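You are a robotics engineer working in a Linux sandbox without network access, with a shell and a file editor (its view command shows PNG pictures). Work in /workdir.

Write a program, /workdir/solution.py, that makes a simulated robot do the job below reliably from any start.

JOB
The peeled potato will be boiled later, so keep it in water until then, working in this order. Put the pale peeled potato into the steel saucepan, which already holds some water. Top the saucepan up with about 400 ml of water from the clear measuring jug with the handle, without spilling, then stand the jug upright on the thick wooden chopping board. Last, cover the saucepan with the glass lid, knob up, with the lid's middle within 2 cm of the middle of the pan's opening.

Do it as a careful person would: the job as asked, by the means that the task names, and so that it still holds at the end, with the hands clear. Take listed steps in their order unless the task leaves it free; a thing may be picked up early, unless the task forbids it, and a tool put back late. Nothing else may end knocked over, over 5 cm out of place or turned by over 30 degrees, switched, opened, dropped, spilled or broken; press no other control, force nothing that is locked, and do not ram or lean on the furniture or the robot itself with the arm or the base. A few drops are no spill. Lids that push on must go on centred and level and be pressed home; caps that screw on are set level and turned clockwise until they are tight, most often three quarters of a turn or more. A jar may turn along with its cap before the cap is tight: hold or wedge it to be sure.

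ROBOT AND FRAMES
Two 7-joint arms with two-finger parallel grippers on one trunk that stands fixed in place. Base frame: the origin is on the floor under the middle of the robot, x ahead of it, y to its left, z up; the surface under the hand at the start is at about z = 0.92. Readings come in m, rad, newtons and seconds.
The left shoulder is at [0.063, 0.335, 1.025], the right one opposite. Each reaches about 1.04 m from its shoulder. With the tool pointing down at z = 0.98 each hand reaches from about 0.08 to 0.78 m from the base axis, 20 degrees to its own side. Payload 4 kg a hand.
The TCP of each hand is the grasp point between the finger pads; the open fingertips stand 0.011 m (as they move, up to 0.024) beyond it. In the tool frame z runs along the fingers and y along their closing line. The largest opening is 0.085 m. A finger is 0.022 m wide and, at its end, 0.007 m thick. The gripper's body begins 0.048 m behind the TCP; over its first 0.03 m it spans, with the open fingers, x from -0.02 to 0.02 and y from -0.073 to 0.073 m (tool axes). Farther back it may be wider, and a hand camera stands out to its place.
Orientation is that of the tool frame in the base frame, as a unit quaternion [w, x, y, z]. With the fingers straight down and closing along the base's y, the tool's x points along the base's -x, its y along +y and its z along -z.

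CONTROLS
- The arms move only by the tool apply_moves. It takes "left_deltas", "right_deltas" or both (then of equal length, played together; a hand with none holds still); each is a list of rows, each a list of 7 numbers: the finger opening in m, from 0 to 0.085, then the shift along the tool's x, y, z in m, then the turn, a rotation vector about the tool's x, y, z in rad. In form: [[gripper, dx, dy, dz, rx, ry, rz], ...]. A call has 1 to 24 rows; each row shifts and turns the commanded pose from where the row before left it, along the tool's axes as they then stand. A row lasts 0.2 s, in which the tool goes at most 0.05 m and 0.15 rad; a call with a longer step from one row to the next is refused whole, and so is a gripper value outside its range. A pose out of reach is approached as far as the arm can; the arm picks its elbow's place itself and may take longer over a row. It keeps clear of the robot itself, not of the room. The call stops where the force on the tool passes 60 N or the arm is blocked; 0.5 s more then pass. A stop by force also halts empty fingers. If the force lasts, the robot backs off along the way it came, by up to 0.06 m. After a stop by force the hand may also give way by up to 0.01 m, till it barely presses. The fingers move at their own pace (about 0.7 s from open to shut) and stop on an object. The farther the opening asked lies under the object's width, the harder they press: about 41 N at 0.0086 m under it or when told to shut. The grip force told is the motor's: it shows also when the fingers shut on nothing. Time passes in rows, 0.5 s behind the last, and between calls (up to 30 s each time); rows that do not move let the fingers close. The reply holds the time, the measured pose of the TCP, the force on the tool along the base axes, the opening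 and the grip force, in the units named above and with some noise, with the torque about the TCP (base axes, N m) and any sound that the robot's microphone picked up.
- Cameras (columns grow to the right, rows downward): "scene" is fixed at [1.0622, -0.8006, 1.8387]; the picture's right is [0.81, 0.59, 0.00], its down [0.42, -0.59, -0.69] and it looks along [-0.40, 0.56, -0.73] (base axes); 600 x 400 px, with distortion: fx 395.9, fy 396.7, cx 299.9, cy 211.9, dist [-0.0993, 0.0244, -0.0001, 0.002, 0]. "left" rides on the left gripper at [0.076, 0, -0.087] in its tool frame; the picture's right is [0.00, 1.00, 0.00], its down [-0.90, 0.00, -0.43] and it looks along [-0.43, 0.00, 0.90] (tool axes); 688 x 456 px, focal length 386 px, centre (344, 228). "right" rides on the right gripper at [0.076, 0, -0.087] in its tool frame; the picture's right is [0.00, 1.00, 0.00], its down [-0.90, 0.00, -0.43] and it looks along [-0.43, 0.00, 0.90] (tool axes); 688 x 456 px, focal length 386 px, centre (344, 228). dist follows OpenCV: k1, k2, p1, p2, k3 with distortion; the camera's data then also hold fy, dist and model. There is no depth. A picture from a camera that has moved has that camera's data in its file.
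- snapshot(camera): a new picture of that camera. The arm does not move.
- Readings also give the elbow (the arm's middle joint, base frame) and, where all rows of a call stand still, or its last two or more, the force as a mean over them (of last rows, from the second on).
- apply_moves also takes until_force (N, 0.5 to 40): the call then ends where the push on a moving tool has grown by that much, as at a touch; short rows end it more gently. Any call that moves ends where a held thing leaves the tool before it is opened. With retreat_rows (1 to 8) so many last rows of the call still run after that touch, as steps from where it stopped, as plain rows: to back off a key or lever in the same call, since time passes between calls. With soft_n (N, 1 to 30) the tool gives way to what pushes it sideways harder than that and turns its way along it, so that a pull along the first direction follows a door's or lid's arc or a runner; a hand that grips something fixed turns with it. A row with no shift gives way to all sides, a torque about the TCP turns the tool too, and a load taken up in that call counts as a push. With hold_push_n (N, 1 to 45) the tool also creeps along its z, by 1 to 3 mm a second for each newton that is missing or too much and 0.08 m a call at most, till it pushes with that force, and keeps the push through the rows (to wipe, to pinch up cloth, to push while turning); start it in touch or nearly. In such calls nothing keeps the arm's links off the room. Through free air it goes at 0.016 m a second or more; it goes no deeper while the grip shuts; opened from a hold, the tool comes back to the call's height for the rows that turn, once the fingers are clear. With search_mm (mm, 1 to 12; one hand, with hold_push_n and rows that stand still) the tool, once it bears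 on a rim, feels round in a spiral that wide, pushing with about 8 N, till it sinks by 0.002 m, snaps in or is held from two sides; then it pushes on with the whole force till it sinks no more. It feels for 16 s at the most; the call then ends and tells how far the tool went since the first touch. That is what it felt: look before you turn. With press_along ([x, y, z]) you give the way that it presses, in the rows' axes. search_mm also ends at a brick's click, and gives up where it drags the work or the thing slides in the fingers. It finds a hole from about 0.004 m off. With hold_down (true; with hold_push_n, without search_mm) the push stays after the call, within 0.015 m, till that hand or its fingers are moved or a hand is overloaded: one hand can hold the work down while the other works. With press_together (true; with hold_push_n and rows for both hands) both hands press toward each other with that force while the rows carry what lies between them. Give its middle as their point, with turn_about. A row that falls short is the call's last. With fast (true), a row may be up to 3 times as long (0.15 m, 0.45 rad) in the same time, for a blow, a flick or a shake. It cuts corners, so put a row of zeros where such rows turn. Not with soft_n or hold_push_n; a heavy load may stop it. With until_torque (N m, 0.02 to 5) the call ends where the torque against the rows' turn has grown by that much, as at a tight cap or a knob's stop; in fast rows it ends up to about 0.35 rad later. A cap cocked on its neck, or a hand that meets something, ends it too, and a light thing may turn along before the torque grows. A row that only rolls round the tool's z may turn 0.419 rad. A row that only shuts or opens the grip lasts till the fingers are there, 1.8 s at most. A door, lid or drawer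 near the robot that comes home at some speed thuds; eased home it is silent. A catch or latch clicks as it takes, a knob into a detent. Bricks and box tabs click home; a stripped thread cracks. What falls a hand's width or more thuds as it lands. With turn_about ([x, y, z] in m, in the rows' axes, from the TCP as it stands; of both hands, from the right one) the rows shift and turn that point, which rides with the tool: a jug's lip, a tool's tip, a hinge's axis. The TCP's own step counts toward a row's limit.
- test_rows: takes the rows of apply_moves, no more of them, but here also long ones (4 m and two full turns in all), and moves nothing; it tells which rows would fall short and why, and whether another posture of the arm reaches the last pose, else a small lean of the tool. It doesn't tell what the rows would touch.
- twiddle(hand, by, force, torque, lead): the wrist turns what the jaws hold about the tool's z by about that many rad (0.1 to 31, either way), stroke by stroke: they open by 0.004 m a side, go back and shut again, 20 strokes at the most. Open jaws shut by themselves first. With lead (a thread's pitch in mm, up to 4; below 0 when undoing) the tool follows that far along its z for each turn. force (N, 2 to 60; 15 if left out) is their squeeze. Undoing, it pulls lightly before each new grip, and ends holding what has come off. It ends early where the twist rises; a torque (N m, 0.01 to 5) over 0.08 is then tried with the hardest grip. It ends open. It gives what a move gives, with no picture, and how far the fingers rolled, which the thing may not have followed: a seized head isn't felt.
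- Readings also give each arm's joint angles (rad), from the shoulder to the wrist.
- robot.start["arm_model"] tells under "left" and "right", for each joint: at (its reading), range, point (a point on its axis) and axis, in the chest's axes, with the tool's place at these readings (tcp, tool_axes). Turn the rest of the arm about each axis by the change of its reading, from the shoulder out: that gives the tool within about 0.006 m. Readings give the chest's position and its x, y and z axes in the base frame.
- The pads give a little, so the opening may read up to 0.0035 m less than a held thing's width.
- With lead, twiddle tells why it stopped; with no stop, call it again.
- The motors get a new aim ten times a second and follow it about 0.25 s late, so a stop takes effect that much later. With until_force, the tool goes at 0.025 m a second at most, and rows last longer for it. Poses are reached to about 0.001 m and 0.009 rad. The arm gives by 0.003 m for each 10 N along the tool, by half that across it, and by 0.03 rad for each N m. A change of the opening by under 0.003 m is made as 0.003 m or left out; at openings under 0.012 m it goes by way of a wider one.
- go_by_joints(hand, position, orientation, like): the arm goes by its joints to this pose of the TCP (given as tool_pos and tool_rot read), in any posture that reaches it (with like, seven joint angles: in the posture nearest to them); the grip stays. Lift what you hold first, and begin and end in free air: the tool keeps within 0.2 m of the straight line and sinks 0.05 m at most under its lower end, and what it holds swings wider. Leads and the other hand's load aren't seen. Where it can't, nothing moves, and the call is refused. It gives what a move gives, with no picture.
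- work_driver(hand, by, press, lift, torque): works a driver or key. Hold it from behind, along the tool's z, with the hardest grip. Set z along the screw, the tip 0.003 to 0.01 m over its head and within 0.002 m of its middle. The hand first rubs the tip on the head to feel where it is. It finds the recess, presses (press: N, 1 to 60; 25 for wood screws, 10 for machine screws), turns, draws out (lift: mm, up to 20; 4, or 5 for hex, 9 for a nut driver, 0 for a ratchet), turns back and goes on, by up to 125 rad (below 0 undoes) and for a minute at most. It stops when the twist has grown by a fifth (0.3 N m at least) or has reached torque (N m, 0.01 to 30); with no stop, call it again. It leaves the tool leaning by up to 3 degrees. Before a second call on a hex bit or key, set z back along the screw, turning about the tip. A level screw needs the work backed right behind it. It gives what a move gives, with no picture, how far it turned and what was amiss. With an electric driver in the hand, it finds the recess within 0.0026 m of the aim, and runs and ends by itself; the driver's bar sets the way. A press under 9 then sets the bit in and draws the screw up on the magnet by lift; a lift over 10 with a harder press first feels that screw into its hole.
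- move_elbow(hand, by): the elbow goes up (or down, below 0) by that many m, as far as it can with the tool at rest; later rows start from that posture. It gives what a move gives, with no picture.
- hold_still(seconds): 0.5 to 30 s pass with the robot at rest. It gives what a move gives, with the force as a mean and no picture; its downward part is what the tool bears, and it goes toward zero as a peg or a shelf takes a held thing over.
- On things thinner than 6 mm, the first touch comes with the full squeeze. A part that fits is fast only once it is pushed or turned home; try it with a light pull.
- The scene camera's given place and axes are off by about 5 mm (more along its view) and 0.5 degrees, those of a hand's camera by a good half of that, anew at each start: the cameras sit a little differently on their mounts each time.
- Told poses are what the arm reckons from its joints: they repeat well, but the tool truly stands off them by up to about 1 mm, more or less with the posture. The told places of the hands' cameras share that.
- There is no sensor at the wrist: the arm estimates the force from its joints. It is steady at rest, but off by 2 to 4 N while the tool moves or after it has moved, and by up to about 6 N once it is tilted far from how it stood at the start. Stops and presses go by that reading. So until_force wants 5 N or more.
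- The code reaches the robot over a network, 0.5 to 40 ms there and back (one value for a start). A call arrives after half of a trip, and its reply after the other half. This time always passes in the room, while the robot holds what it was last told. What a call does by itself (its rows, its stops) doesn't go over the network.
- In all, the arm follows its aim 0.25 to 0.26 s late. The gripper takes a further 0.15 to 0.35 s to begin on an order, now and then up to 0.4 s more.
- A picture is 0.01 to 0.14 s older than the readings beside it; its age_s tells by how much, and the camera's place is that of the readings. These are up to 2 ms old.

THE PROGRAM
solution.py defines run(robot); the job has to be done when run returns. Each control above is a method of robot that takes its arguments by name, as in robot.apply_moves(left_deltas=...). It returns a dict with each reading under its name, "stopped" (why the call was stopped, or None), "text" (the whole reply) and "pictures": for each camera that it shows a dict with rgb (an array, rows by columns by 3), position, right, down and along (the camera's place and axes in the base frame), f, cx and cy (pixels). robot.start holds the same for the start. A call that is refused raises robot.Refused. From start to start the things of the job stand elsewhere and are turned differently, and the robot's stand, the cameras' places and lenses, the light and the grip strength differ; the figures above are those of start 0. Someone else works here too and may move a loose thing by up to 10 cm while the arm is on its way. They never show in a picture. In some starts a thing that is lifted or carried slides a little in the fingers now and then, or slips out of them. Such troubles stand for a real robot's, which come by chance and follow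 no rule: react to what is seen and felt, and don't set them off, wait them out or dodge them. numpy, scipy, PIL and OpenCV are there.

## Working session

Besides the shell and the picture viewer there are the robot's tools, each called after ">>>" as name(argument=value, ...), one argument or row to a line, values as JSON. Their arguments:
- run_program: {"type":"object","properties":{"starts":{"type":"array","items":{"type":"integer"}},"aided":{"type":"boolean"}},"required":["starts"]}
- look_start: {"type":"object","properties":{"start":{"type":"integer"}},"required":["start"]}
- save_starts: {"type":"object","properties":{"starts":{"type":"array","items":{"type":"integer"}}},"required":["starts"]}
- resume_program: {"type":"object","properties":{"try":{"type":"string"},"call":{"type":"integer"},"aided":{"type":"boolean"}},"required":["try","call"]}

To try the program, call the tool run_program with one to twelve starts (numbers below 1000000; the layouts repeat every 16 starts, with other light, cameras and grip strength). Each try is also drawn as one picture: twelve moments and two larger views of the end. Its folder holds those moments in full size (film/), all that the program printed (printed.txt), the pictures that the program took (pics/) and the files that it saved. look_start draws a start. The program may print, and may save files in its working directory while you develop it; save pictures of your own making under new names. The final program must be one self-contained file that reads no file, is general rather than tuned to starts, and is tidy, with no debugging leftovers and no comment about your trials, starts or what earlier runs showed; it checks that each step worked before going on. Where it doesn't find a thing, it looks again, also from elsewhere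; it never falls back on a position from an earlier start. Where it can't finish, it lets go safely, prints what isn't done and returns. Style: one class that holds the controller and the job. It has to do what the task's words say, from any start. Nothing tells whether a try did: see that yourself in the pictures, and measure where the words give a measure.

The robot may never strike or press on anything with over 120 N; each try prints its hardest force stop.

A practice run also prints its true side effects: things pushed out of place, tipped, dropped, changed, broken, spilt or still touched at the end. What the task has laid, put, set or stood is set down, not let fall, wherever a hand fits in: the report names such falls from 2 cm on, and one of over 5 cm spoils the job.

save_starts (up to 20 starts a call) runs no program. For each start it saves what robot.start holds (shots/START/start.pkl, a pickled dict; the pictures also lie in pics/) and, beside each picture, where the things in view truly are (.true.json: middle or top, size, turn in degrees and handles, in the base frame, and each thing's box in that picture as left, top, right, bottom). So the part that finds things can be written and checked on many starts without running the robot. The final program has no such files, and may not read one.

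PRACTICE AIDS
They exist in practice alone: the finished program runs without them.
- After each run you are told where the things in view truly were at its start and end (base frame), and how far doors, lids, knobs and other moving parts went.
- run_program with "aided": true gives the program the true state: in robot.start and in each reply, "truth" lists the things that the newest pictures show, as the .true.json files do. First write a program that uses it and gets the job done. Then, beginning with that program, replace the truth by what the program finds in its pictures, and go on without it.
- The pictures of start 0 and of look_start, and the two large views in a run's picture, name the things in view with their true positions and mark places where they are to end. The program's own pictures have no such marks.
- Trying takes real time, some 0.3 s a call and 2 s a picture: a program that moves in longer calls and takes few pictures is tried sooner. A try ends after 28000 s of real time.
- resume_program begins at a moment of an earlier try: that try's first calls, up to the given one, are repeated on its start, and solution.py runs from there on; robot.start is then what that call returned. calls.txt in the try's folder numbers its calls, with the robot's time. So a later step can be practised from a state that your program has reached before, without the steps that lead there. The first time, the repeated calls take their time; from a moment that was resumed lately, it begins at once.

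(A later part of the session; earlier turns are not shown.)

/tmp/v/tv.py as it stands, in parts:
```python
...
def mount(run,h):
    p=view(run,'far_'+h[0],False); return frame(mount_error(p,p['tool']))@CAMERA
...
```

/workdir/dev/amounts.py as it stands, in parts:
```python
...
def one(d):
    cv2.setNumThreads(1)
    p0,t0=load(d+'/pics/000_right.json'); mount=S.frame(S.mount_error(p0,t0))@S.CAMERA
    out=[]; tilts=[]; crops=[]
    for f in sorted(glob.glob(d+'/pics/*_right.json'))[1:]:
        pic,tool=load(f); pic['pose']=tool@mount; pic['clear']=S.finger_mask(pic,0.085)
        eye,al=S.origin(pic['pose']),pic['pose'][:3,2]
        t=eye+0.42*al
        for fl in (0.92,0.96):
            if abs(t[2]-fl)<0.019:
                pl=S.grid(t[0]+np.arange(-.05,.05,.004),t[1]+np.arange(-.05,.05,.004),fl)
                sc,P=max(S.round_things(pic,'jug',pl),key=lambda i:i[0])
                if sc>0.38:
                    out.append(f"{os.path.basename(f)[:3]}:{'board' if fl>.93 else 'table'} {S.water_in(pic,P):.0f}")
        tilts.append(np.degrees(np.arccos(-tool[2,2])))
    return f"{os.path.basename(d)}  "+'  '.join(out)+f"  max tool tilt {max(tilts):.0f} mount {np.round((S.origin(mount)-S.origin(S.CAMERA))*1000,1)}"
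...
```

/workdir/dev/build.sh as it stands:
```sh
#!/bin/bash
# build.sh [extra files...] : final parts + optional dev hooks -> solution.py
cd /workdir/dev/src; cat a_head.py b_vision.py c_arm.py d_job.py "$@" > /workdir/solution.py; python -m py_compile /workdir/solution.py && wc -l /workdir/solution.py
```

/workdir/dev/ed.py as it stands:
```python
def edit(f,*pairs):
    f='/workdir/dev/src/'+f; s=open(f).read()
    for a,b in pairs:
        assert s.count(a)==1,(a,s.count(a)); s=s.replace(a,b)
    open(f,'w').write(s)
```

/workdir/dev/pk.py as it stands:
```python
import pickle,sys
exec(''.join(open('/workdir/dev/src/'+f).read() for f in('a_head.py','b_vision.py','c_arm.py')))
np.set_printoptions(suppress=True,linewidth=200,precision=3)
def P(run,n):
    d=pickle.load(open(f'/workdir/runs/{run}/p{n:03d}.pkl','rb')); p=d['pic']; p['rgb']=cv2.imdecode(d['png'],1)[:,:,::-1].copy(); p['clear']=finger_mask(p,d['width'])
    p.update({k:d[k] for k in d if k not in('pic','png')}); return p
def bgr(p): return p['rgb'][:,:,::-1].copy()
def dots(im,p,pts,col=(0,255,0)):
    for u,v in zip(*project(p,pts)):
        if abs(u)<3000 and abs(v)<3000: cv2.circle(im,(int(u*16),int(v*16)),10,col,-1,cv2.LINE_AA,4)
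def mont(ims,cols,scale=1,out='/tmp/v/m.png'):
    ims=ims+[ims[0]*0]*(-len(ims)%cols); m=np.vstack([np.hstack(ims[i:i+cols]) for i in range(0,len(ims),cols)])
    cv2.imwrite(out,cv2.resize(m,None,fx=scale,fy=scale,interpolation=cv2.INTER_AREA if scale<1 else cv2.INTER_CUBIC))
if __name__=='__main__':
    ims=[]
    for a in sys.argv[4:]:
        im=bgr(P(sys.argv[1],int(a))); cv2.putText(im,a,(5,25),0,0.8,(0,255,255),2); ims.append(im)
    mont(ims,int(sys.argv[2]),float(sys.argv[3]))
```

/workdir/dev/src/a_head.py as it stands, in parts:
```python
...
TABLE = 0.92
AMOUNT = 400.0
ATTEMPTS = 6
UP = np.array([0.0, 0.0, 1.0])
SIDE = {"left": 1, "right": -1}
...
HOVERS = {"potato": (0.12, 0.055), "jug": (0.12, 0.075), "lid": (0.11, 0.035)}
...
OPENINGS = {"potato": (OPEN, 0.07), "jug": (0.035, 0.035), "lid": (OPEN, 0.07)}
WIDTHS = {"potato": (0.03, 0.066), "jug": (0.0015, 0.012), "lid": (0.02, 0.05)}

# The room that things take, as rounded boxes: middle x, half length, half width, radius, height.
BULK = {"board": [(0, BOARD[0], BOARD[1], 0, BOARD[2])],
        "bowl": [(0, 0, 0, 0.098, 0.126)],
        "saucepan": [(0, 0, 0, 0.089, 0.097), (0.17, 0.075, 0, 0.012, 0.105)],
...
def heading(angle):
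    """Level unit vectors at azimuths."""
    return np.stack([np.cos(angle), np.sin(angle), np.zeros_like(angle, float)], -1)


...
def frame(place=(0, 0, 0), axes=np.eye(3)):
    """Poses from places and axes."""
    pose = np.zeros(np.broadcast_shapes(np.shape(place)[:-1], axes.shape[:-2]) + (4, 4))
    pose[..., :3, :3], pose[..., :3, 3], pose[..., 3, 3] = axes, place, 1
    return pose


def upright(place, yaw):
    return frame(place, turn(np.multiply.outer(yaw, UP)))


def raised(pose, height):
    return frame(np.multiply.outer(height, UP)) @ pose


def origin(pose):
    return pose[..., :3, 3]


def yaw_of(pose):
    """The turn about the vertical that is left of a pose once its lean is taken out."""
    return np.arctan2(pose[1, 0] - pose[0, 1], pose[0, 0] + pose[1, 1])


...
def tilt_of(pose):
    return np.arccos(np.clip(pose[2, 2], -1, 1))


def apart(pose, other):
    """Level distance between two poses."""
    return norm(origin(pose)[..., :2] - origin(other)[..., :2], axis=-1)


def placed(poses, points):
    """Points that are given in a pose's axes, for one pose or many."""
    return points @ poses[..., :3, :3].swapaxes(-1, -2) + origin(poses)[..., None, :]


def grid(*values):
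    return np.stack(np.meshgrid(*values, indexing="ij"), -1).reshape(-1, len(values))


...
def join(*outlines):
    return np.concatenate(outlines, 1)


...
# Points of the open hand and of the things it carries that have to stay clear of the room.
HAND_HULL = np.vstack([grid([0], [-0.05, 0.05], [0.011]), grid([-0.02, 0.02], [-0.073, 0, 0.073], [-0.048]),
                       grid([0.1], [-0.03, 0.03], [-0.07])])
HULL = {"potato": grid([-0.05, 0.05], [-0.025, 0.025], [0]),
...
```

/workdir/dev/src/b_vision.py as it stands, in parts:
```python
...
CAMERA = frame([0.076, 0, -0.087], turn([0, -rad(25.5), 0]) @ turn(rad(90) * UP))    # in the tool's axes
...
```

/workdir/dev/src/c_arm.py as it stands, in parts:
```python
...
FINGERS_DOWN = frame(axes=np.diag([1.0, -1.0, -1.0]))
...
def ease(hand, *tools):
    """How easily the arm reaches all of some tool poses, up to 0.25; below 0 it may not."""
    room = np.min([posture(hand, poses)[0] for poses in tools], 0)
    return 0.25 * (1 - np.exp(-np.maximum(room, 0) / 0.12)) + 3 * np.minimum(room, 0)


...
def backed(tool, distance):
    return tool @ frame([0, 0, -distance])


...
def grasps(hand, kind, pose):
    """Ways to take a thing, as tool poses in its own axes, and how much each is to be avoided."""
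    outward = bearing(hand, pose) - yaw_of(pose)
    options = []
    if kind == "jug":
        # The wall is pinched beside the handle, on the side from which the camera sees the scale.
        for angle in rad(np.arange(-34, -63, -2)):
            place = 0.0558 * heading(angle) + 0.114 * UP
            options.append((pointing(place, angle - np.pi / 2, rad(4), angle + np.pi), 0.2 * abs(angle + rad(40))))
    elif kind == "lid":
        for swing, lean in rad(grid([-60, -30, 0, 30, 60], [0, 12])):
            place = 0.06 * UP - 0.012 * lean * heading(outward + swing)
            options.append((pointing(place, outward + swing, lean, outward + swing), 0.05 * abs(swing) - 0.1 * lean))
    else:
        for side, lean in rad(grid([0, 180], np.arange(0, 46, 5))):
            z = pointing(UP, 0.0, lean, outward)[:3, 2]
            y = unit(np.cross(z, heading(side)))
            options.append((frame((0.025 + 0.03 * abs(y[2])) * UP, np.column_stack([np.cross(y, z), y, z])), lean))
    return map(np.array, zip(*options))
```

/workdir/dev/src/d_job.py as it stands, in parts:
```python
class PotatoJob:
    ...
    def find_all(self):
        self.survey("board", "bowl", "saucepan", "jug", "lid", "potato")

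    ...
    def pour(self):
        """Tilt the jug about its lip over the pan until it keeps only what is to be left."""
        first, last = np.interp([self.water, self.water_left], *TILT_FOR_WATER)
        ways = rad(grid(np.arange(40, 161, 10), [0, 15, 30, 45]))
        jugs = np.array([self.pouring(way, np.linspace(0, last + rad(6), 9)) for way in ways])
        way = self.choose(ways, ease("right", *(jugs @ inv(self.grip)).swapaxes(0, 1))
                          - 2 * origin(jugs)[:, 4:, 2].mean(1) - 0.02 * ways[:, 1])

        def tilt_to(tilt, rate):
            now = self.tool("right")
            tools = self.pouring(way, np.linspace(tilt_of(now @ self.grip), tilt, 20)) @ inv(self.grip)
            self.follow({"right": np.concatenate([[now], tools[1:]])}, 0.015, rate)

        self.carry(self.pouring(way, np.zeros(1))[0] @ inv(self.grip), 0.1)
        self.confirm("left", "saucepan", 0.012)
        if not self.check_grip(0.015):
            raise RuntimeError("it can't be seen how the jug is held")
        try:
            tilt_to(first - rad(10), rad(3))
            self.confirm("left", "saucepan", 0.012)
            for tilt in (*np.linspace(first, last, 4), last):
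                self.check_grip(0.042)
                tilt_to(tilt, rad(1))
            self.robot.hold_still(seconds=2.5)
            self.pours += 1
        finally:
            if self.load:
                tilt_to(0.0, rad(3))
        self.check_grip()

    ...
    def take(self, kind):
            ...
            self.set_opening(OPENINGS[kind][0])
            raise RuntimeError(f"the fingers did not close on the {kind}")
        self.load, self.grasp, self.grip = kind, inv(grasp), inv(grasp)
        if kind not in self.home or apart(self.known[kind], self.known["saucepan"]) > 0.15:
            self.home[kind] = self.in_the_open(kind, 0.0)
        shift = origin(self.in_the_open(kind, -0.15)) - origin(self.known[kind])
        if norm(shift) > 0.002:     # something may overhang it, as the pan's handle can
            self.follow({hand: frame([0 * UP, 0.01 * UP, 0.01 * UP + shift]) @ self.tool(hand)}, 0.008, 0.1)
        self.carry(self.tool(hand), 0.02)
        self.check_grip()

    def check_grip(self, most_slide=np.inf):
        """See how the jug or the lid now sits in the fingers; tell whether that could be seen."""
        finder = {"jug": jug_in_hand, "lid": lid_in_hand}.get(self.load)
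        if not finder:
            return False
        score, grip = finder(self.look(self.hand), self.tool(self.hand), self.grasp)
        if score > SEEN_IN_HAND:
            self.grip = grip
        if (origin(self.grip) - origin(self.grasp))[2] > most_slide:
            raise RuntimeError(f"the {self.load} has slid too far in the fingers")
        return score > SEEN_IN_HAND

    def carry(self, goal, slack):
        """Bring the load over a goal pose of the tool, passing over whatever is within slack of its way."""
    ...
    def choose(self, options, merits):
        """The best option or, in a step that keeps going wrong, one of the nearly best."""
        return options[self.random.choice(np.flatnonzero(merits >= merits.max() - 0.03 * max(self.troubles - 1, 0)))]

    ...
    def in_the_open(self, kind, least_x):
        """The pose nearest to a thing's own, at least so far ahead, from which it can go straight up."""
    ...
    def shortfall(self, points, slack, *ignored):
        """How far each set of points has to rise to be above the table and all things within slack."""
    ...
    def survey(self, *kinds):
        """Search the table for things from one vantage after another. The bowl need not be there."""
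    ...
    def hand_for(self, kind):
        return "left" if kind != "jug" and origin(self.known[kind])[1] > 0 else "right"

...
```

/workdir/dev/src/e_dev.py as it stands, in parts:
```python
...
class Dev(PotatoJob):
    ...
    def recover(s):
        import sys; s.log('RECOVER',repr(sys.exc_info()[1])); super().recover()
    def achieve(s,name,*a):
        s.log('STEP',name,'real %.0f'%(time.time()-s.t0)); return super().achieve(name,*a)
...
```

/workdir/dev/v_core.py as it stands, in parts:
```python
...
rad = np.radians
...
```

```bash
cd /workdir/dev; python - <<'E'
from ed import edit
edit('a_head.py',
('ATTEMPTS = 6','ATTEMPTS = 8'),
('''WIDTHS = {"potato": (0.03, 0.066), "jug": (0.0015, 0.012), "lid": (0.02, 0.05)}
''','''WIDTHS = {"potato": (0.03, 0.066), "jug": (0.0015, 0.012), "lid": (0.02, 0.05)}

# A thing that has slid farther than this in the fingers early on is set down and taken anew.
MOST_SLIDE = {"jug": 0.015, "lid": 0.007}
'''),
('''HAND_HULL = np.vstack([grid([0], [-0.05, 0.05], [0.011]), grid([-0.02, 0.02], [-0.073, 0, 0.073], [-0.048]),
                       grid([0.1], [-0.03, 0.03], [-0.07])])''',
'''HAND_HULL = np.vstack([grid([0], [-0.05, 0.05], [0.011]), grid([0], [-0.065, 0.065], [-0.03]),
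                       grid([-0.02, 0.02], [-0.073, 0, 0.073], [-0.048]), grid([0.1], [-0.03, 0.03], [-0.07])])'''))
edit('c_arm.py',('place = 0.06 * UP - 0.012','place = 0.0575 * UP - 0.012'),('[-60, -30, 0, 30, 60], [0, 12]','np.arange(-90, 91, 30), [0, 12]'))
edit('d_job.py',
('self.check_grip(0.015)','self.check_grip(MOST_SLIDE["jug"])'),
('''        self.carry(self.tool(hand), 0.02)
        self.check_grip()
''','''        self.carry(self.tool(hand), 0.02)
        if kind in MOST_SLIDE:
            self.check_grip(MOST_SLIDE[kind])
'''),
('''        finder = {"jug": jug_in_hand, "lid": lid_in_hand}.get(self.load)
        if not finder:
            return False
''','''        finder = jug_in_hand if self.load == "jug" else lid_in_hand
'''),
('merits.max() - 0.03 * max(self.troubles - 1, 0)','merits.max() - 0.02 * max(self.troubles - 1, 0)'))
E
./build.sh; grep -n "check_grip" ../solution.py; cd ..; cat > /tmp/v/t22.py <<'E'
import sys, time
sys.path.insert(0,'/workdir'); sys.path.insert(0,'/workdir/dev')
import solution as S, final_v1 as V, numpy as np
from solution import *
L=[((.74,.019),(.437,-.02,180),(.429,-.452,-21),(.859,-.128),(.405,.335)),((.69,.069),(.387,.03,180),(.413,-.283,-39),(.809,-.078),(.343,.293)),((.69,.069),(.387,.03,180),(.419,-.319,64),(.809,-.078),(.327,.25)),
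((.69,.019),(.371,.171,84),(.368,-.288,26),(.809,-.128),(.354,.469)),((.69,.069),(.326,.002,-86),(.327,-.388,102),(.809,-.078),(.372,.386)),((.64,.019),(.337,-.02,180),(.379,-.238,-94),(.759,-.128),(.386,.33)),
((.74,-.031),(.437,-.07,180),(.42,-.323,-84),(.859,-.178),(.454,.32)),((.64,.069),(.327,.091,122),(.362,-.348,-11),(.759,-.078),(.327,.531)),((.69,.019),(.35,.025,97),(.439,-.432,140),(.809,-.128),(.368,.499)),
((.69,.019),(.387,-.02,180),(.431,-.437,-14),(.809,-.128),(.36,.336)),((.69,.019),(.387,-.02,180),(.398,-.413,-48),(.809,-.128),(.38,.262)),((.64,.019),(.337,-.02,180),(.325,-.266,124),(.759,-.128),(.356,.22)),
((.64,.019),(.337,-.02,180),(.392,-.393,-93),(.759,-.128),(.371,.362)),((.69,.019),(.401,-.137,-96),(.322,-.442,95),(.809,-.128),(.369,.454)),((.74,.019),(.437,-.02,180),(.402,-.206,-168),(.859,-.128),(.377,.472)),((.69,.019),(.387,-.02,180),(.379,-.24,-82),(.809,-.128),(.344,.329))]
def job(M,i):
    p,pan,jug,b,lid=L[i]; J=object.__new__(M.PotatoJob); J.troubles=0; J.random=np.random.default_rng(0)
    def P(t,off): return upright(np.array([t[0],t[1],TABLE])-off*heading(rad(t[2])),rad(t[2]))
    J.known=dict(board=upright([*b,TABLE],0.0),bowl=upright([b[0]+.003,b[1]+.011,TABLE],0.0),saucepan=P(pan,.083),jug=P(jug,.0145),lid=upright([*lid,TABLE],0.0),potato=upright([*p,.96],rad(-71)))
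    return J
def pick(M,J,kind):
    hand=J.hand_for(kind); options,costs=M.grasps(hand,kind,J.known[kind]); tools=J.known[kind]@options
    cr=np.maximum(J.shortfall(placed(tools,M.HAND_HULL),0.008,kind)+0.004,0)
    reach=ease(hand,tools,backed(tools,HOVERS[kind][0]),raised(tools,0.11)); k=np.argmax(reach-costs-20*cr)
    return hand,tools[k],cr[k],reach[k]
if __name__=='__main__':
  for i in range(16):
    out=[]
    for kind in ('potato','jug','lid'):
        a,b=pick(V,job(V,i),kind),pick(S,job(S,i),kind); J=job(S,i); t=time.time()
        sh=origin(J.in_the_open(kind,-0.15))-origin(J.known[kind]); hm=origin(J.in_the_open(kind,0.0))-origin(J.known[kind])
        out.append(f"{kind} dR {np.degrees(Rotation.from_matrix((inv(a[1])@b[1])[:3,:3]).magnitude()):.0f} cr {b[2]:.3f} shift {sh[:2].round(3)} home {hm[:2].round(3)} {(time.time()-t)/2:.2f}s")
    print(i,' | '.join(out))
  # dense hand against the true handle
  dense=np.vstack([grid([-.011,0,.011],[s*.0425,s*.05],np.arange(-.027,.012,.005)) for s in (-1,1)]+[grid([-.014,0,.014],s*np.linspace(.03,y,5),[z]) for s in (-1,1) for y,z in ((.056,-.027),(.063,-.035),(.068,-.042))]+[grid([-.02,0,.02],np.linspace(-.073,.073,15),[-.048]),grid([.06,.08,.1],[-.03,0,.03],[-.07])])
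  for i in (3,2,11,10):
    worst=[]
    for dx,dy in grid(np.arange(-.1,.101,.01),np.arange(-.1,.101,.01)):
        if np.hypot(dx,dy)>.101: continue
        J=job(S,i); J.known['lid']=frame([dx,dy,0])@J.known['lid']; pan=J.known['saucepan']
        if apart(J.known['lid'],pan)<0.17: continue
        hand,tool,cr,reach=pick(S,J,'lid'); sh=origin(J.in_the_open('lid',-0.15))-origin(J.known['lid'])
        def clear(T):
            q=placed(inv(pan)@T,dense); g=np.hypot(np.maximum(np.abs(q[:,0]-.17)-.075,0),q[:,1])-.012
            return np.hypot(np.maximum(g,0),np.maximum(q[:,2]-.098,0)).min()
        c=min(clear(backed(tool,h)) for h in np.arange(0,.11,.005)); c2=min(clear(frame(0.01*UP+f*sh)@tool) for f in np.linspace(0,1,8))
        worst.append((round(min(c,c2),3),round(c2,3),round(dx,2),round(dy,2),round(reach,2),round(float(ease(hand,frame(0.01*UP+sh)@tool,frame(0.11*UP+sh)@tool)),2),sh[:2].round(3).tolist()))
    print(i,len(worst),'min reach',min(w[4] for w in worst),min(w[5] for w in worst),'shifted',sum(any(w[6]) for w in worst)); [print('   ',[float(x) for x in w[:6]],w[6]) for w in sorted(worst)[:6]]
E
python /tmp/v/t22.py
```

```text
1025 /workdir/solution.py
644:        if not self.check_grip(MOST_SLIDE["jug"]):
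650:                self.check_grip(0.042)
657:        self.check_grip()
679:        self.check_grip()
701:        self.check_grip()
763:            self.check_grip(MOST_SLIDE[kind])
765:    def check_grip(self, most_slide=np.inf):
0 potato dR 0 cr 0.000 shift [0. 0.] home [0. 0.] 0.00s | jug dR 0 cr 0.000 shift [0. 0.] home [0. 0.] 0.15s | lid dR 0 cr 0.000 shift [0. 0.] home [0. 0.] 0.01s
1 potato dR 0 cr 0.000 shift [0. 0.] home [0. 0.] 0.00s | jug dR 0 cr 0.000 shift [0. 0.] home [0. 0.] 0.13s | lid dR 0 cr 0.000 shift [0. 0.] home [0. 0.] 0.01s
2 potato dR 0 cr 0.000 shift [0. 0.] home [0. 0.] 0.00s | jug dR 0 cr 0.000 shift [0. 0.] home [0. 0.] 0.13s | lid dR 0 cr 0.000 shift [0. 0.] home [0. 0.] 0.01s
3 potato dR 0 cr 0.000 shift [0. 0.] home [0. 0.] 0.00s | jug dR 0 cr 0.000 shift [0. 0.] home [0. 0.] 0.13s | lid dR 0 cr 0.000 shift [0. 0.] home [0. 0.] 0.01s
4 potato dR 0 cr 0.000 shift [0. 0.] home [0. 0.] 0.00s | jug dR 0 cr 0.000 shift [0. 0.] home [0. 0.] 0.14s | lid dR 0 cr 0.000 shift [0. 0.] home [0. 0.] 0.01s
5 potato dR 0 cr 0.000 shift [0. 0.] home [0. 0.] 0.00s | jug dR 0 cr 0.000 shift [0. 0.] home [0. 0.] 0.13s | lid dR 0 cr 0.000 shift [0. 0.] home [0. 0.] 0.01s
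6 potato dR 0 cr 0.000 shift [0. 0.] home [0. 0.] 0.00s | jug dR 0 cr 0.000 shift [0. 0.] home [0. 0.] 0.13s | lid dR 0 cr 0.000 shift [0. 0.] home [0. 0.] 0.01s
7 potato dR 0 cr 0.000 shift [0. 0.] home [0. 0.] 0.00s | jug dR 0 cr 0.000 shift [0. 0.] home [0. 0.] 0.13s | lid dR 0 cr 0.000 shift [0. 0.] home [0. 0.] 0.01s
8 potato dR 0 cr 0.000 shift [0. 0.] home [0. 0.] 0.00s | jug dR 0 cr 0.000 shift [0. 0.] home [0. 0.] 0.13s | lid dR 0 cr 0.000 shift [0. 0.] home [0. 0.] 0.01s
9 potato dR 0 cr 0.000 shift [0. 0.] home [0. 0.] 0.00s | jug dR 0 cr 0.000 shift [0. 0.] home [0. 0.] 0.13s | lid dR 0 cr 0.000 shift [0. 0.] home [0. 0.] 0.01s
10 potato dR 0 cr 0.000 shift [0. 0.] home [0. 0.] 0.00s | jug dR 0 cr 0.000 shift [0. 0.] home [0. 0.] 0.13s | lid dR 0 cr 0.000 shift [0. 0.] home [0. 0.] 0.01s
11 potato dR 0 cr 0.000 shift [0. 0.] home [0. 0.] 0.00s | jug dR 0 cr 0.000 shift [0. 0.] home [0. 0.] 0.14s | lid dR 0 cr 0.000 shift [0. 0.] home [0. 0.] 0.01s
12 potato dR 0 cr 0.000 shift [0. 0.] home [0. 0.] 0.00s | jug dR 0 cr 0.000 shift [0. 0.] home [0. 0.] 0.13s | lid dR 0 cr 0.000 shift [0. 0.] home [0. 0.] 0.01s
13 potato dR 0 cr 0.000 shift [0. 0.] home [0. 0.] 0.00s | jug dR 0 cr 0.000 shift [0. 0.] home [0. 0.] 0.13s | lid dR 0 cr 0.000 shift [0. 0.] home [0. 0.] 0.01s
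14 potato dR 0 cr 0.000 shift [0. 0.] home [0. 0.] 0.00s | jug dR 0 cr 0.000 shift [0. 0.] home [0. 0.] 0.13s | lid dR 0 cr 0.000 shift [0. 0.] home [0. 0.] 0.01s
15 potato dR 0 cr 0.000 shift [0. 0.] home [0. 0.] 0.00s | jug dR 0 cr 0.000 shift [0. 0.] home [0. 0.] 0.13s | lid dR 0 cr 0.000 shift [0. 0.] home [0. 0.] 0.01s
3 325 min reach 0.25 0.25 shifted 105
    [0.002, 0.005, 0.04, -0.08, 0.25, 0.25] [0.0, 0.07]
    [0.005, 0.013, 0.05, -0.08, 0.25, 0.25] [0.03, 0.06]
    [0.006, 0.013, 0.04, -0.07, 0.25, 0.25] [0.0, 0.06]
    [0.011, 0.016, 0.03, -0.04, 0.25, 0.25] [0.0, 0.03]
    [0.011, 0.016, 0.06, -0.04, 0.25, 0.25] [0.01, 0.025]
    [0.011, 0.017, 0.07, -0.05, 0.25, 0.25] [0.01, 0.03]
2 321 min reach 0.25 0.25 shifted 36
    [0.045, 0.048, 0.01, -0.1, 0.25, 0.25] [-0.02, 0.015]
    [0.045, 0.049, -0.0, -0.1, 0.25, 0.25] [-0.015, 0.01]
    [0.046, 0.049, -0.01, -0.1, 0.25, 0.25] [-0.005, 0.01]
    [0.053, 0.056, 0.02, -0.09, 0.25, 0.25] [-0.02, 0.015]
    [0.053, 0.056, 0.03, -0.09, 0.25, 0.25] [-0.015, 0.025]
    [0.054, 0.057, -0.0, -0.09, 0.25, 0.25] [-0.01, 0.005]
11 310 min reach 0.25 0.25 shifted 45
    [0.076, 0.078, -0.02, -0.09, 0.25, 0.25] [-0.01, 0.03]
    [0.077, 0.079, -0.03, -0.09, 0.25, 0.25] [-0.015, 0.02]
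    [0.078, 0.08, -0.04, -0.09, 0.25, 0.25] [-0.005, 0.02]
    [0.084, 0.086, -0.0, -0.08, 0.25, 0.25] [-0.015, 0.025]
    [0.085, 0.086, -0.01, -0.08, 0.25, 0.25] [-0.005, 0.025]
    [0.085, 0.087, -0.02, -0.08, 0.25, 0.25] [-0.01, 0.02]
10 325 min reach 0.25 0.25 shifted 3
    [0.103, 0.104, 0.01, -0.1, 0.25, 0.25] [-0.005, 0.0]
    [0.103, 0.105, -0.01, -0.1, 0.25, 0.25] [0.0, 0.0]
    [0.103, 0.105, -0.0, -0.1, 0.25, 0.25] [0.0, 0.0]
    [0.112, 0.113, 0.01, -0.09, 0.25, 0.25] [0.0, 0.0]
    [0.112, 0.113, 0.02, -0.09, 0.25, 0.25] [0.0, 0.0]
    [0.112, 0.113, 0.03, -0.09, 0.25, 0.25] [-0.005, 0.0]
```

```bash
cd /workdir/dev; python - <<'E'
from ed import edit
edit('a_head.py',
('''HAND_HULL = np.vstack([grid([0], [-0.05, 0.05], [0.011]), grid([0], [-0.065, 0.065], [-0.03]),
                       grid([-0.02, 0.02], [-0.073, 0, 0.073], [-0.048]), grid([0.1], [-0.03, 0.03], [-0.07])])''',
'''HAND_HULL = np.vstack([grid([0], [-0.05, 0.05], [0.011]), grid([-0.014, 0.014], [-0.065, 0.065], [-0.03]),
                       grid([-0.02, 0.02], np.linspace(-0.073, 0.073, 7), [-0.048]),
                       grid([0.06, 0.1], [-0.03, 0, 0.03], [-0.07])])'''))
E
./build.sh; cd ..; python /tmp/v/t22.py | sed 's/shift \[0. 0.\] home \[0. 0.\] 0...s//g' | head -30; python - <<'E'
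import sys; sys.path.insert(0,'/tmp/v')
from t22 import *
for dx,dy in ((.04,-.08),(.05,-.08),(.04,-.07),(.03,-.09),(0,-.1),(.06,-.07),(.002,-.096)):
    J=job(S,3); J.known['lid']=frame([dx,dy,0])@J.known['lid']; hand,tool,cr,reach=pick(S,J,'lid')
    print(dx,dy,'cr %.4f'%cr,'yaw %.0f tilt %.0f'%(np.degrees(yaw_of(tool@FINGERS_DOWN)),np.degrees(tilt_of(tool@FINGERS_DOWN))),(origin(J.in_the_open('lid',0.0))-origin(J.known['lid'])).round(3))
E
```

```text
1026 /workdir/solution.py
0 potato dR 0 cr 0.000  | jug dR 0 cr 0.000  | lid dR 0 cr 0.000 
1 potato dR 0 cr 0.000  | jug dR 0 cr 0.000  | lid dR 0 cr 0.000 
2 potato dR 0 cr 0.000  | jug dR 0 cr 0.000  | lid dR 0 cr 0.000 
3 potato dR 0 cr 0.000  | jug dR 0 cr 0.000  | lid dR 0 cr 0.000 
4 potato dR 0 cr 0.000  | jug dR 0 cr 0.000  | lid dR 0 cr 0.000 
5 potato dR 0 cr 0.000  | jug dR 0 cr 0.000  | lid dR 0 cr 0.000 
6 potato dR 0 cr 0.000  | jug dR 0 cr 0.000  | lid dR 0 cr 0.000 
7 potato dR 0 cr 0.000  | jug dR 0 cr 0.000  | lid dR 0 cr 0.000 
8 potato dR 0 cr 0.000  | jug dR 0 cr 0.000  | lid dR 0 cr 0.000 
9 potato dR 0 cr 0.000  | jug dR 0 cr 0.000  | lid dR 0 cr 0.000 
10 potato dR 0 cr 0.000  | jug dR 0 cr 0.000  | lid dR 0 cr 0.000 
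11 potato dR 0 cr 0.000  | jug dR 0 cr 0.000  | lid dR 0 cr 0.000 
12 potato dR 0 cr 0.000  | jug dR 0 cr 0.000  | lid dR 0 cr 0.000 
13 potato dR 0 cr 0.000  | jug dR 0 cr 0.000  | lid dR 0 cr 0.000 
14 potato dR 0 cr 0.000  | jug dR 0 cr 0.000  | lid dR 0 cr 0.000 
15 potato dR 0 cr 0.000  | jug dR 0 cr 0.000  | lid dR 0 cr 0.000 
3 325 min reach 0.25 0.25 shifted 105
    [0.011, 0.016, 0.03, -0.04, 0.25, 0.25] [0.0, 0.03]
    [0.011, 0.016, 0.06, -0.04, 0.25, 0.25] [0.01, 0.025]
    [0.011, 0.017, 0.07, -0.05, 0.25, 0.25] [0.01, 0.03]
    [0.012, 0.015, 0.03, -0.07, 0.25, 0.25] [0.0, 0.06]
    [0.012, 0.015, 0.04, -0.08, 0.25, 0.25] [0.0, 0.07]
    [0.012, 0.017, 0.05, -0.07, 0.25, 0.25] [0.03, 0.05]
2 321 min reach 0.25 0.25 shifted 36
    [0.045, 0.048, 0.01, -0.1, 0.25, 0.25] [-0.02, 0.015]
    [0.045, 0.049, -0.0, -0.1, 0.25, 0.25] [-0.015, 0.01]
    [0.046, 0.049, -0.01, -0.1, 0.25, 0.25] [-0.005, 0.01]
    [0.053, 0.056, 0.02, -0.09, 0.25, 0.25] [-0.02, 0.015]
    [0.053, 0.056, 0.03, -0.09, 0.25, 0.25] [-0.015, 0.025]
    [0.054, 0.057, -0.0, -0.09, 0.25, 0.25] [-0.01, 0.005]
0.04 -0.08 cr 0.0000 yaw 39 tilt 0 [0.   0.07 0.  ]
0.05 -0.08 cr 0.0000 yaw 39 tilt 0 [0.03 0.06 0.  ]
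0.04 -0.07 cr 0.0000 yaw 41 tilt 0 [0.   0.06 0.  ]
0.03 -0.09 cr 0.0000 yaw -52 tilt 12 [0.   0.08 0.  ]
0 -0.1 cr 0.0000 yaw -23 tilt 12 [0.   0.09 0.  ]
0.06 -0.07 cr 0.0000 yaw 40 tilt 12 [0.02 0.05 0.  ]
0.002 -0.096 cr 0.0000 yaw -23 tilt 12 [0.    0.085 0.   ]
```

```bash
cd /workdir/dev; sed -n 168,185p ../runs/023_start50051/calls.txt | tr '\n' ';'; cat > src/x7.py <<'E'

class Res(Dev):
    def run(s):
        s.find_all()
        print(s.achieve("cover",s.lid_is_on,s.put_lid)); s.recover()
def run(robot):
    pics={}
    st=dict(robot.start)
    for h in SIDE:
        r=robot.snapshot(camera=h); st.update(r); pics[h]=r['pictures'][h]
    st['pictures']=pics
    class R:
        start=st
        def __getattr__(self,n): return getattr(robot,n)
    j=Res(R()); print({h:(origin(j.mount[h])-origin(CAMERA)).round(4) for h in SIDE}); j.run()
E
./build.sh e_dev.py x7.py
```

```text
168 326.1 s snapshot;169 327.7 s apply_moves;170 327.7 s snapshot;171 330.3 s apply_moves;172 331.0 s apply_moves;173 333.3 s apply_moves;174 335.6 s apply_moves;175 335.6 s snapshot;176 337.3 s apply_moves;177 337.3 s snapshot;178 339.9 s apply_moves;179 339.9 s snapshot;180 342.5 s apply_moves;181 342.5 s snapshot;182 344.7 s apply_moves;183 344.7 s snapshot;184 346.4 s apply_moves;185 346.4 s snapshot;1111 /workdir/solution.py
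```

>>> resume_program(
  try="022_start1235",
  call=105,
  aided=true,
)

```text
start 1235: the program crashed; ended at 220 s after 17 calls; force stops 0; side effects: none; picture: runs/026_start1235/film.png
truly, at the start (base frame, m): peeled potato middle [0.69, 0.019, 0.982], turned -71.0 degrees; saucepan middle [0.371, 0.171, 0.969], turned 84.0 degrees; measuring jug middle [0.368, -0.288, 0.992], turned 26.0 degrees; chopping board middle [0.809, -0.128, 0.94], turned -90.0 degrees; saucepan lid middle [0.354, 0.469, 0.949], turned -93.0 degrees
truly, at the end (base frame, m): saucepan middle [0.371, 0.171, 0.969], turned 84.0 degrees; measuring jug middle [0.656, -0.276, 1.032], turned -140.0 degrees; chopping board middle [0.809, -0.128, 0.94], turned -90.0 degrees; saucepan lid middle [0.355, 0.374, 0.949], turned -91.0 degrees
{'left': array([-0.0011,  0.0008,  0.0007]), 'right': array([-0.0032,  0.0008,  0.008 ])}
Traceback (most recent call last):
  File "solution.py", line 1111, in run
    j=Res(R()); print({h:(origin(j.mount[h])-origin(CAMERA)).round(4) for h in SIDE}); j.run()
                                                                                       ~~~~~^^
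  File "solution.py", line 1100, in run
    s.find_all()
    ~~~~~~~~~~^^
  File "solution.py", line 589, in find_all
    self.survey("board", "bowl", "saucepan", "jug", "lid", "potato")
    ~~~~~~~~~~~^^^^^^^^^^^^^^^^^^^^^^^^^^^^^^^^^^^^^^^^^^^^^^^^^^^^^
  File "solution.py", line 908, in survey
    raise RuntimeError("not seen: " + ", ".join(missing))
RuntimeError: not seen: jug
```

```bash
cd /workdir; wc -l solution.py; tail -3 solution.py; ls runs | tail -4; grep -E "spot" runs/026_start1235/log.txt | cut -c1-170; ls runs/026_start1235 | tr '\n' ' '
```

```text
1111 solution.py
        start=st
        def __getattr__(self,n): return getattr(robot,n)
    j=Res(R()); print({h:(origin(j.mount[h])-origin(CAMERA)).round(4) for h in SIDE}); j.run()
024_start50051
025_start208
025_start211
026_start1235
 198.3 p004 spot board None score 0.81/0.53 [0.8103, -0.1257, 0.92] yaw 0.0 tilt 0.0 | true [0.809, -0.128] foot 0.92 yaw -90.0 tilt 0
 198.3 p004 spot bowl None score 0.58/0.30 [0.8125, -0.1171, 0.92] yaw 0.0 tilt 0.0 
 198.3 p004 spot saucepan None score 0.80/0.32 [0.3636, 0.0879, 0.92] yaw 84.0 tilt 0.0 | true [0.3623, 0.0885] foot 0.92 yaw 84.0 tilt 0
 198.3 p004 spot jug None score 0.36/0.33 None | true [0.6671, -0.2667] foot 0.96 yaw -140.0 tilt 0
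 198.3 p004 spot lid None score 0.62/0.24 [0.3548, 0.3733, 0.92] yaw 0.0 tilt 0.0 | true [0.355, 0.374] foot 0.92 yaw -91.0 tilt 0
 198.3 p004 spot potato None score 0.83/0.79 [0.3645, 0.0892, 0.925] yaw 110.0 tilt 0.0 | true [0.365, 0.098] foot 0.922 yaw -73.0 tilt 3
 204.8 p006 spot board 0.14 score 0.82/0.00 [0.8103, -0.1262, 0.92] yaw 0.1 tilt 0.0 | true [0.809, -0.128] foot 0.92 yaw -90.0 tilt 0
 204.8 p006 spot bowl None score 0.58/0.30 [0.8125, -0.1171, 0.92] yaw 0.0 tilt 0.0 
 204.8 p006 spot saucepan None score 0.80/0.32 [0.3636, 0.0879, 0.92] yaw 84.0 tilt 0.0 | true [0.3623, 0.0885] foot 0.92 yaw 84.0 tilt 0
 204.8 p006 spot jug None score 0.36/0.33 None | true [0.6671, -0.2667] foot 0.96 yaw -140.0 tilt 0
 204.8 p006 spot lid None score 0.62/0.24 [0.3548, 0.3733, 0.92] yaw 0.0 tilt 0.0 | true [0.355, 0.374] foot 0.92 yaw -91.0 tilt 0
 204.8 p006 spot potato None score 0.83/0.79 [0.3645, 0.0892, 0.925] yaw 110.0 tilt 0.0 | true [0.365, 0.098] foot 0.922 yaw -73.0 tilt 3
 211.8 p008 spot board 0.14 score 0.83/0.00 [0.8104, -0.1263, 0.92] yaw 0.1 tilt 0.0 | true [0.809, -0.128] foot 0.92 yaw -90.0 tilt 0
 211.8 p008 spot bowl None score 0.58/0.30 [0.8125, -0.1171, 0.92] yaw 0.0 tilt 0.0 
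 211.8 p008 spot saucepan None score 0.80/0.32 [0.3636, 0.0879, 0.92] yaw 84.0 tilt 0.0 | true [0.3623, 0.0885] foot 0.92 yaw 84.0 tilt 0
 211.8 p008 spot jug None score 0.37/0.36 None | true [0.6671, -0.2667] foot 0.96 yaw -140.0 tilt 0
 211.8 p008 spot lid None score 0.65/0.24 [0.3565, 0.3748, 0.92] yaw 0.0 tilt 0.0 | true [0.355, 0.374] foot 0.92 yaw -91.0 tilt 0
 211.8 p008 spot potato None score 0.83/0.79 [0.3645, 0.0892, 0.925] yaw 110.0 tilt 0.0 | true [0.365, 0.098] foot 0.922 yaw -73.0 tilt 3
 220.3 p010 spot board 0.14 score 0.83/0.00 [0.8105, -0.1263, 0.92] yaw 0.1 tilt 0.0 | true [0.809, -0.128] foot 0.92 yaw -90.0 tilt 0
 220.3 p010 spot bowl None score 0.58/0.30 [0.8125, -0.1171, 0.92] yaw 0.0 tilt 0.0 
 220.3 p010 spot saucepan None score 0.82/0.32 [0.3627, 0.0874, 0.92] yaw 84.0 tilt 0.0 | true [0.3623, 0.0885] foot 0.92 yaw 84.0 tilt 0
 220.3 p010 spot jug None score 0.37/0.37 None | true [0.6671, -0.2667] foot 0.96 yaw -140.0 tilt 0
 220.3 p010 spot lid None score 0.65/0.36 [0.3565, 0.3748, 0.92] yaw 0.0 tilt 0.0 | true [0.355, 0.374] foot 0.92 yaw -91.0 tilt 0
 220.3 p010 spot potato None score 0.90/0.83 [0.3661, 0.1051, 0.925] yaw 107.9 tilt 0.0 | true [0.365, 0.098] foot 0.922 yaw -73.0 tilt 3
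calls.txt film film.png log.txt p001.pkl p002.pkl p003.pkl p004.pkl p005.pkl p006.pkl p007.pkl p008.pkl p009.pkl p010.pkl pics printed.txt solution.py 
```

```bash
cd /workdir; python dev/pk.py 026_start1235 3 0.9 2 4 6 8 10 1 2>&1 | tail -2
```

```text
(no output)
```

View /tmp/v/m.png

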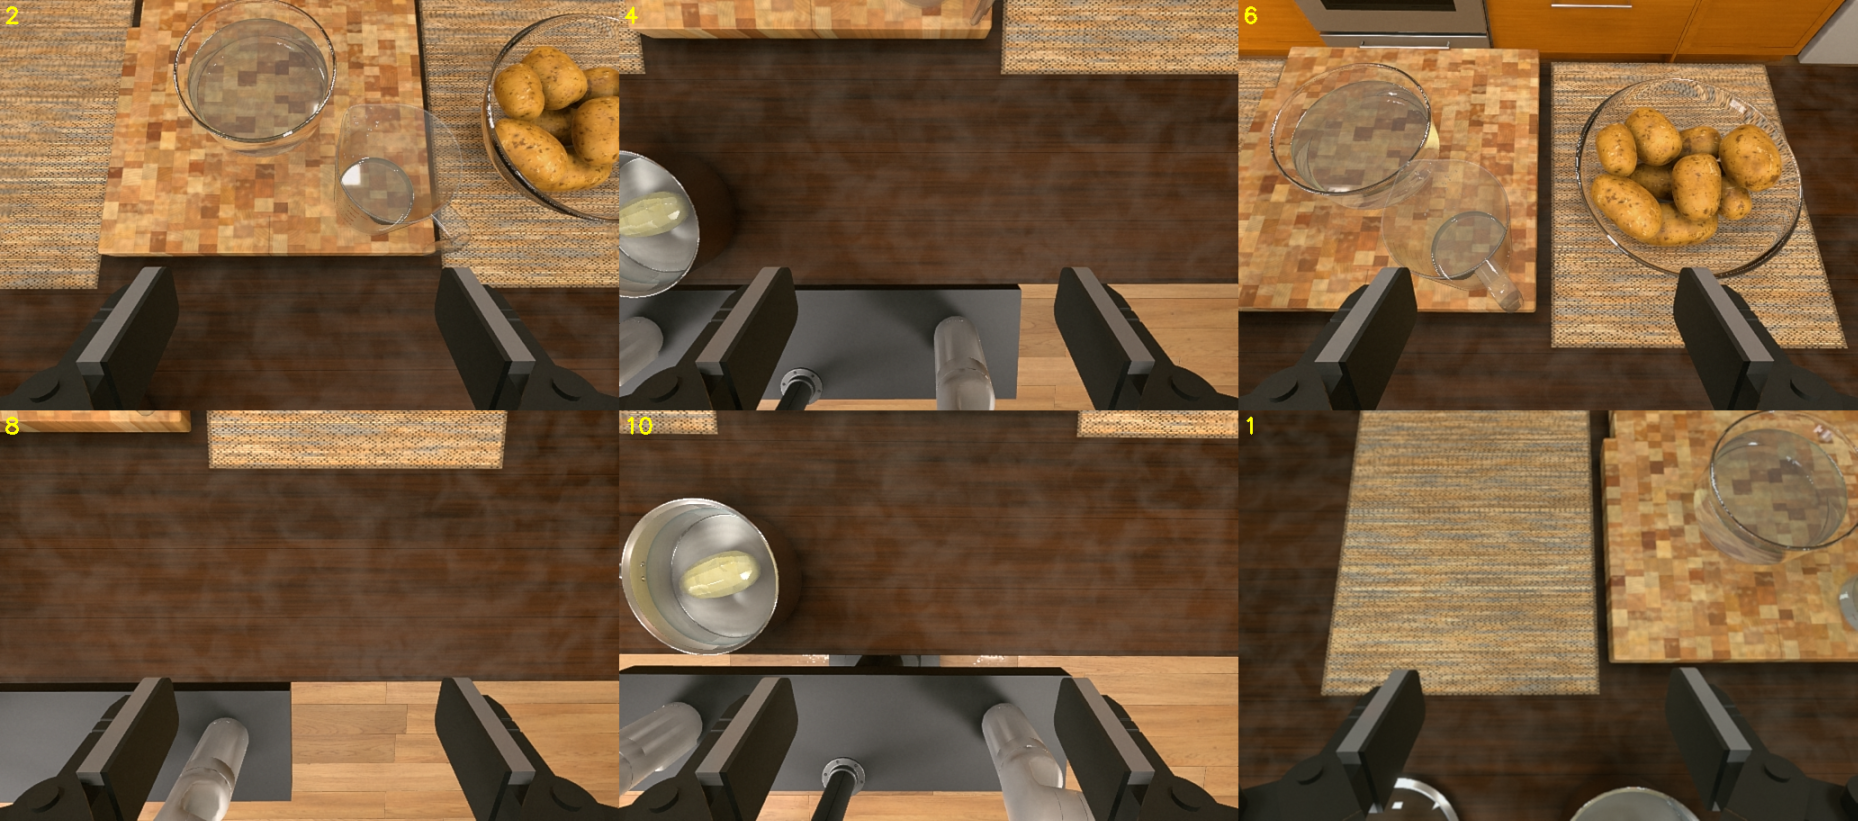

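```bash
cd /workdir/dev; python - <<'E'
import re
s=open('src/x7.py').read().replace("s.find_all()","s.survey('board','bowl','saucepan','lid'); s.known['jug']=upright([0.667,-0.267,0.96],rad(-140))")
open('src/x7.py','w').write(s)
E
./build.sh; cd ..; sed -e 's/{S.water_in(pic,P):.0f}"/{sc:.2f}"/' -e 's/if sc>0.38/if sc>0.2/' dev/amounts.py > /tmp/v/t23.py; python /tmp/v/t23.py 019 021 022 023 | grep -o "board 0\.[0-9]*" | sort | awk '{print $2}' | tr '\n' ' '; dev/build.sh e_dev.py x7.py
```

```text
1026 /workdir/solution.py
0.21 0.21 0.21 0.23 0.24 0.24 0.24 0.24 0.24 0.24 0.25 0.26 0.26 0.26 0.27 0.27 0.27 0.28 0.28 0.28 0.28 0.29 0.29 0.31 0.32 0.33 0.34 0.34 0.35 0.35 0.36 0.36 0.37 0.42 0.42 0.42 0.43 0.43 0.44 0.44 0.45 0.45 0.45 0.45 0.45 0.45 0.45 0.46 0.46 0.46 0.46 0.46 0.46 0.47 0.47 0.47 0.47 0.47 0.47 0.47 0.47 0.47 0.47 0.47 0.48 0.48 0.48 0.48 0.48 0.48 0.48 0.48 0.49 0.49 0.50 0.50 0.50 0.51 0.51 0.52 0.53 1111 /workdir/solution.py
```

>>> resume_program(
  try="022_start1235",
  call=105,
  aided=true,
)

```text
start 1235: the program ran to its end; ended at 253 s after 40 calls; force stops 0; side effects: none; picture: runs/027_start1235/film.png
truly, at the start (base frame, m): peeled potato middle [0.69, 0.019, 0.982], turned -71.0 degrees; saucepan middle [0.371, 0.171, 0.969], turned 84.0 degrees; measuring jug middle [0.368, -0.288, 0.992], turned 26.0 degrees; chopping board middle [0.809, -0.128, 0.94], turned -90.0 degrees; saucepan lid middle [0.354, 0.469, 0.949], turned -93.0 degrees
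truly, at the end (base frame, m): saucepan middle [0.371, 0.171, 0.969], turned 84.0 degrees; measuring jug middle [0.656, -0.276, 1.032], turned -140.0 degrees; chopping board middle [0.809, -0.128, 0.94], turned -90.0 degrees; saucepan lid middle [0.363, 0.089, 1.036], turned -138.0 degrees
{'left': array([-0.0011,  0.0008,  0.0007]), 'right': array([-0.0032,  0.0008,  0.008 ])}
True
```

>>> resume_program(
  try="023_start50051",
  call=174,
  aided=true,
)

```text
start 50051: the program ran to its end; ended at 394 s after 40 calls; force stops 0; side effects: none; picture: runs/028_start50051/film.png
truly, at the start (base frame, m): peeled potato middle [0.69, 0.019, 0.982], turned -71.0 degrees; saucepan middle [0.371, 0.171, 0.969], turned 84.0 degrees; measuring jug middle [0.368, -0.288, 0.992], turned 26.0 degrees; chopping board middle [0.809, -0.128, 0.94], turned -90.0 degrees; saucepan lid middle [0.354, 0.469, 0.949], turned -93.0 degrees
truly, at the end (base frame, m): saucepan middle [0.371, 0.171, 0.969], turned 84.0 degrees; measuring jug middle [0.65, -0.27, 1.032], turned 177.0 degrees; chopping board middle [0.809, -0.128, 0.94], turned -90.0 degrees; saucepan lid middle [0.362, 0.087, 1.035], turned -144.0 degrees
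{'left': array([ 0.0009, -0.0008, -0.0026]), 'right': array([ 0.0015, -0.0014, -0.0033])}
True
```

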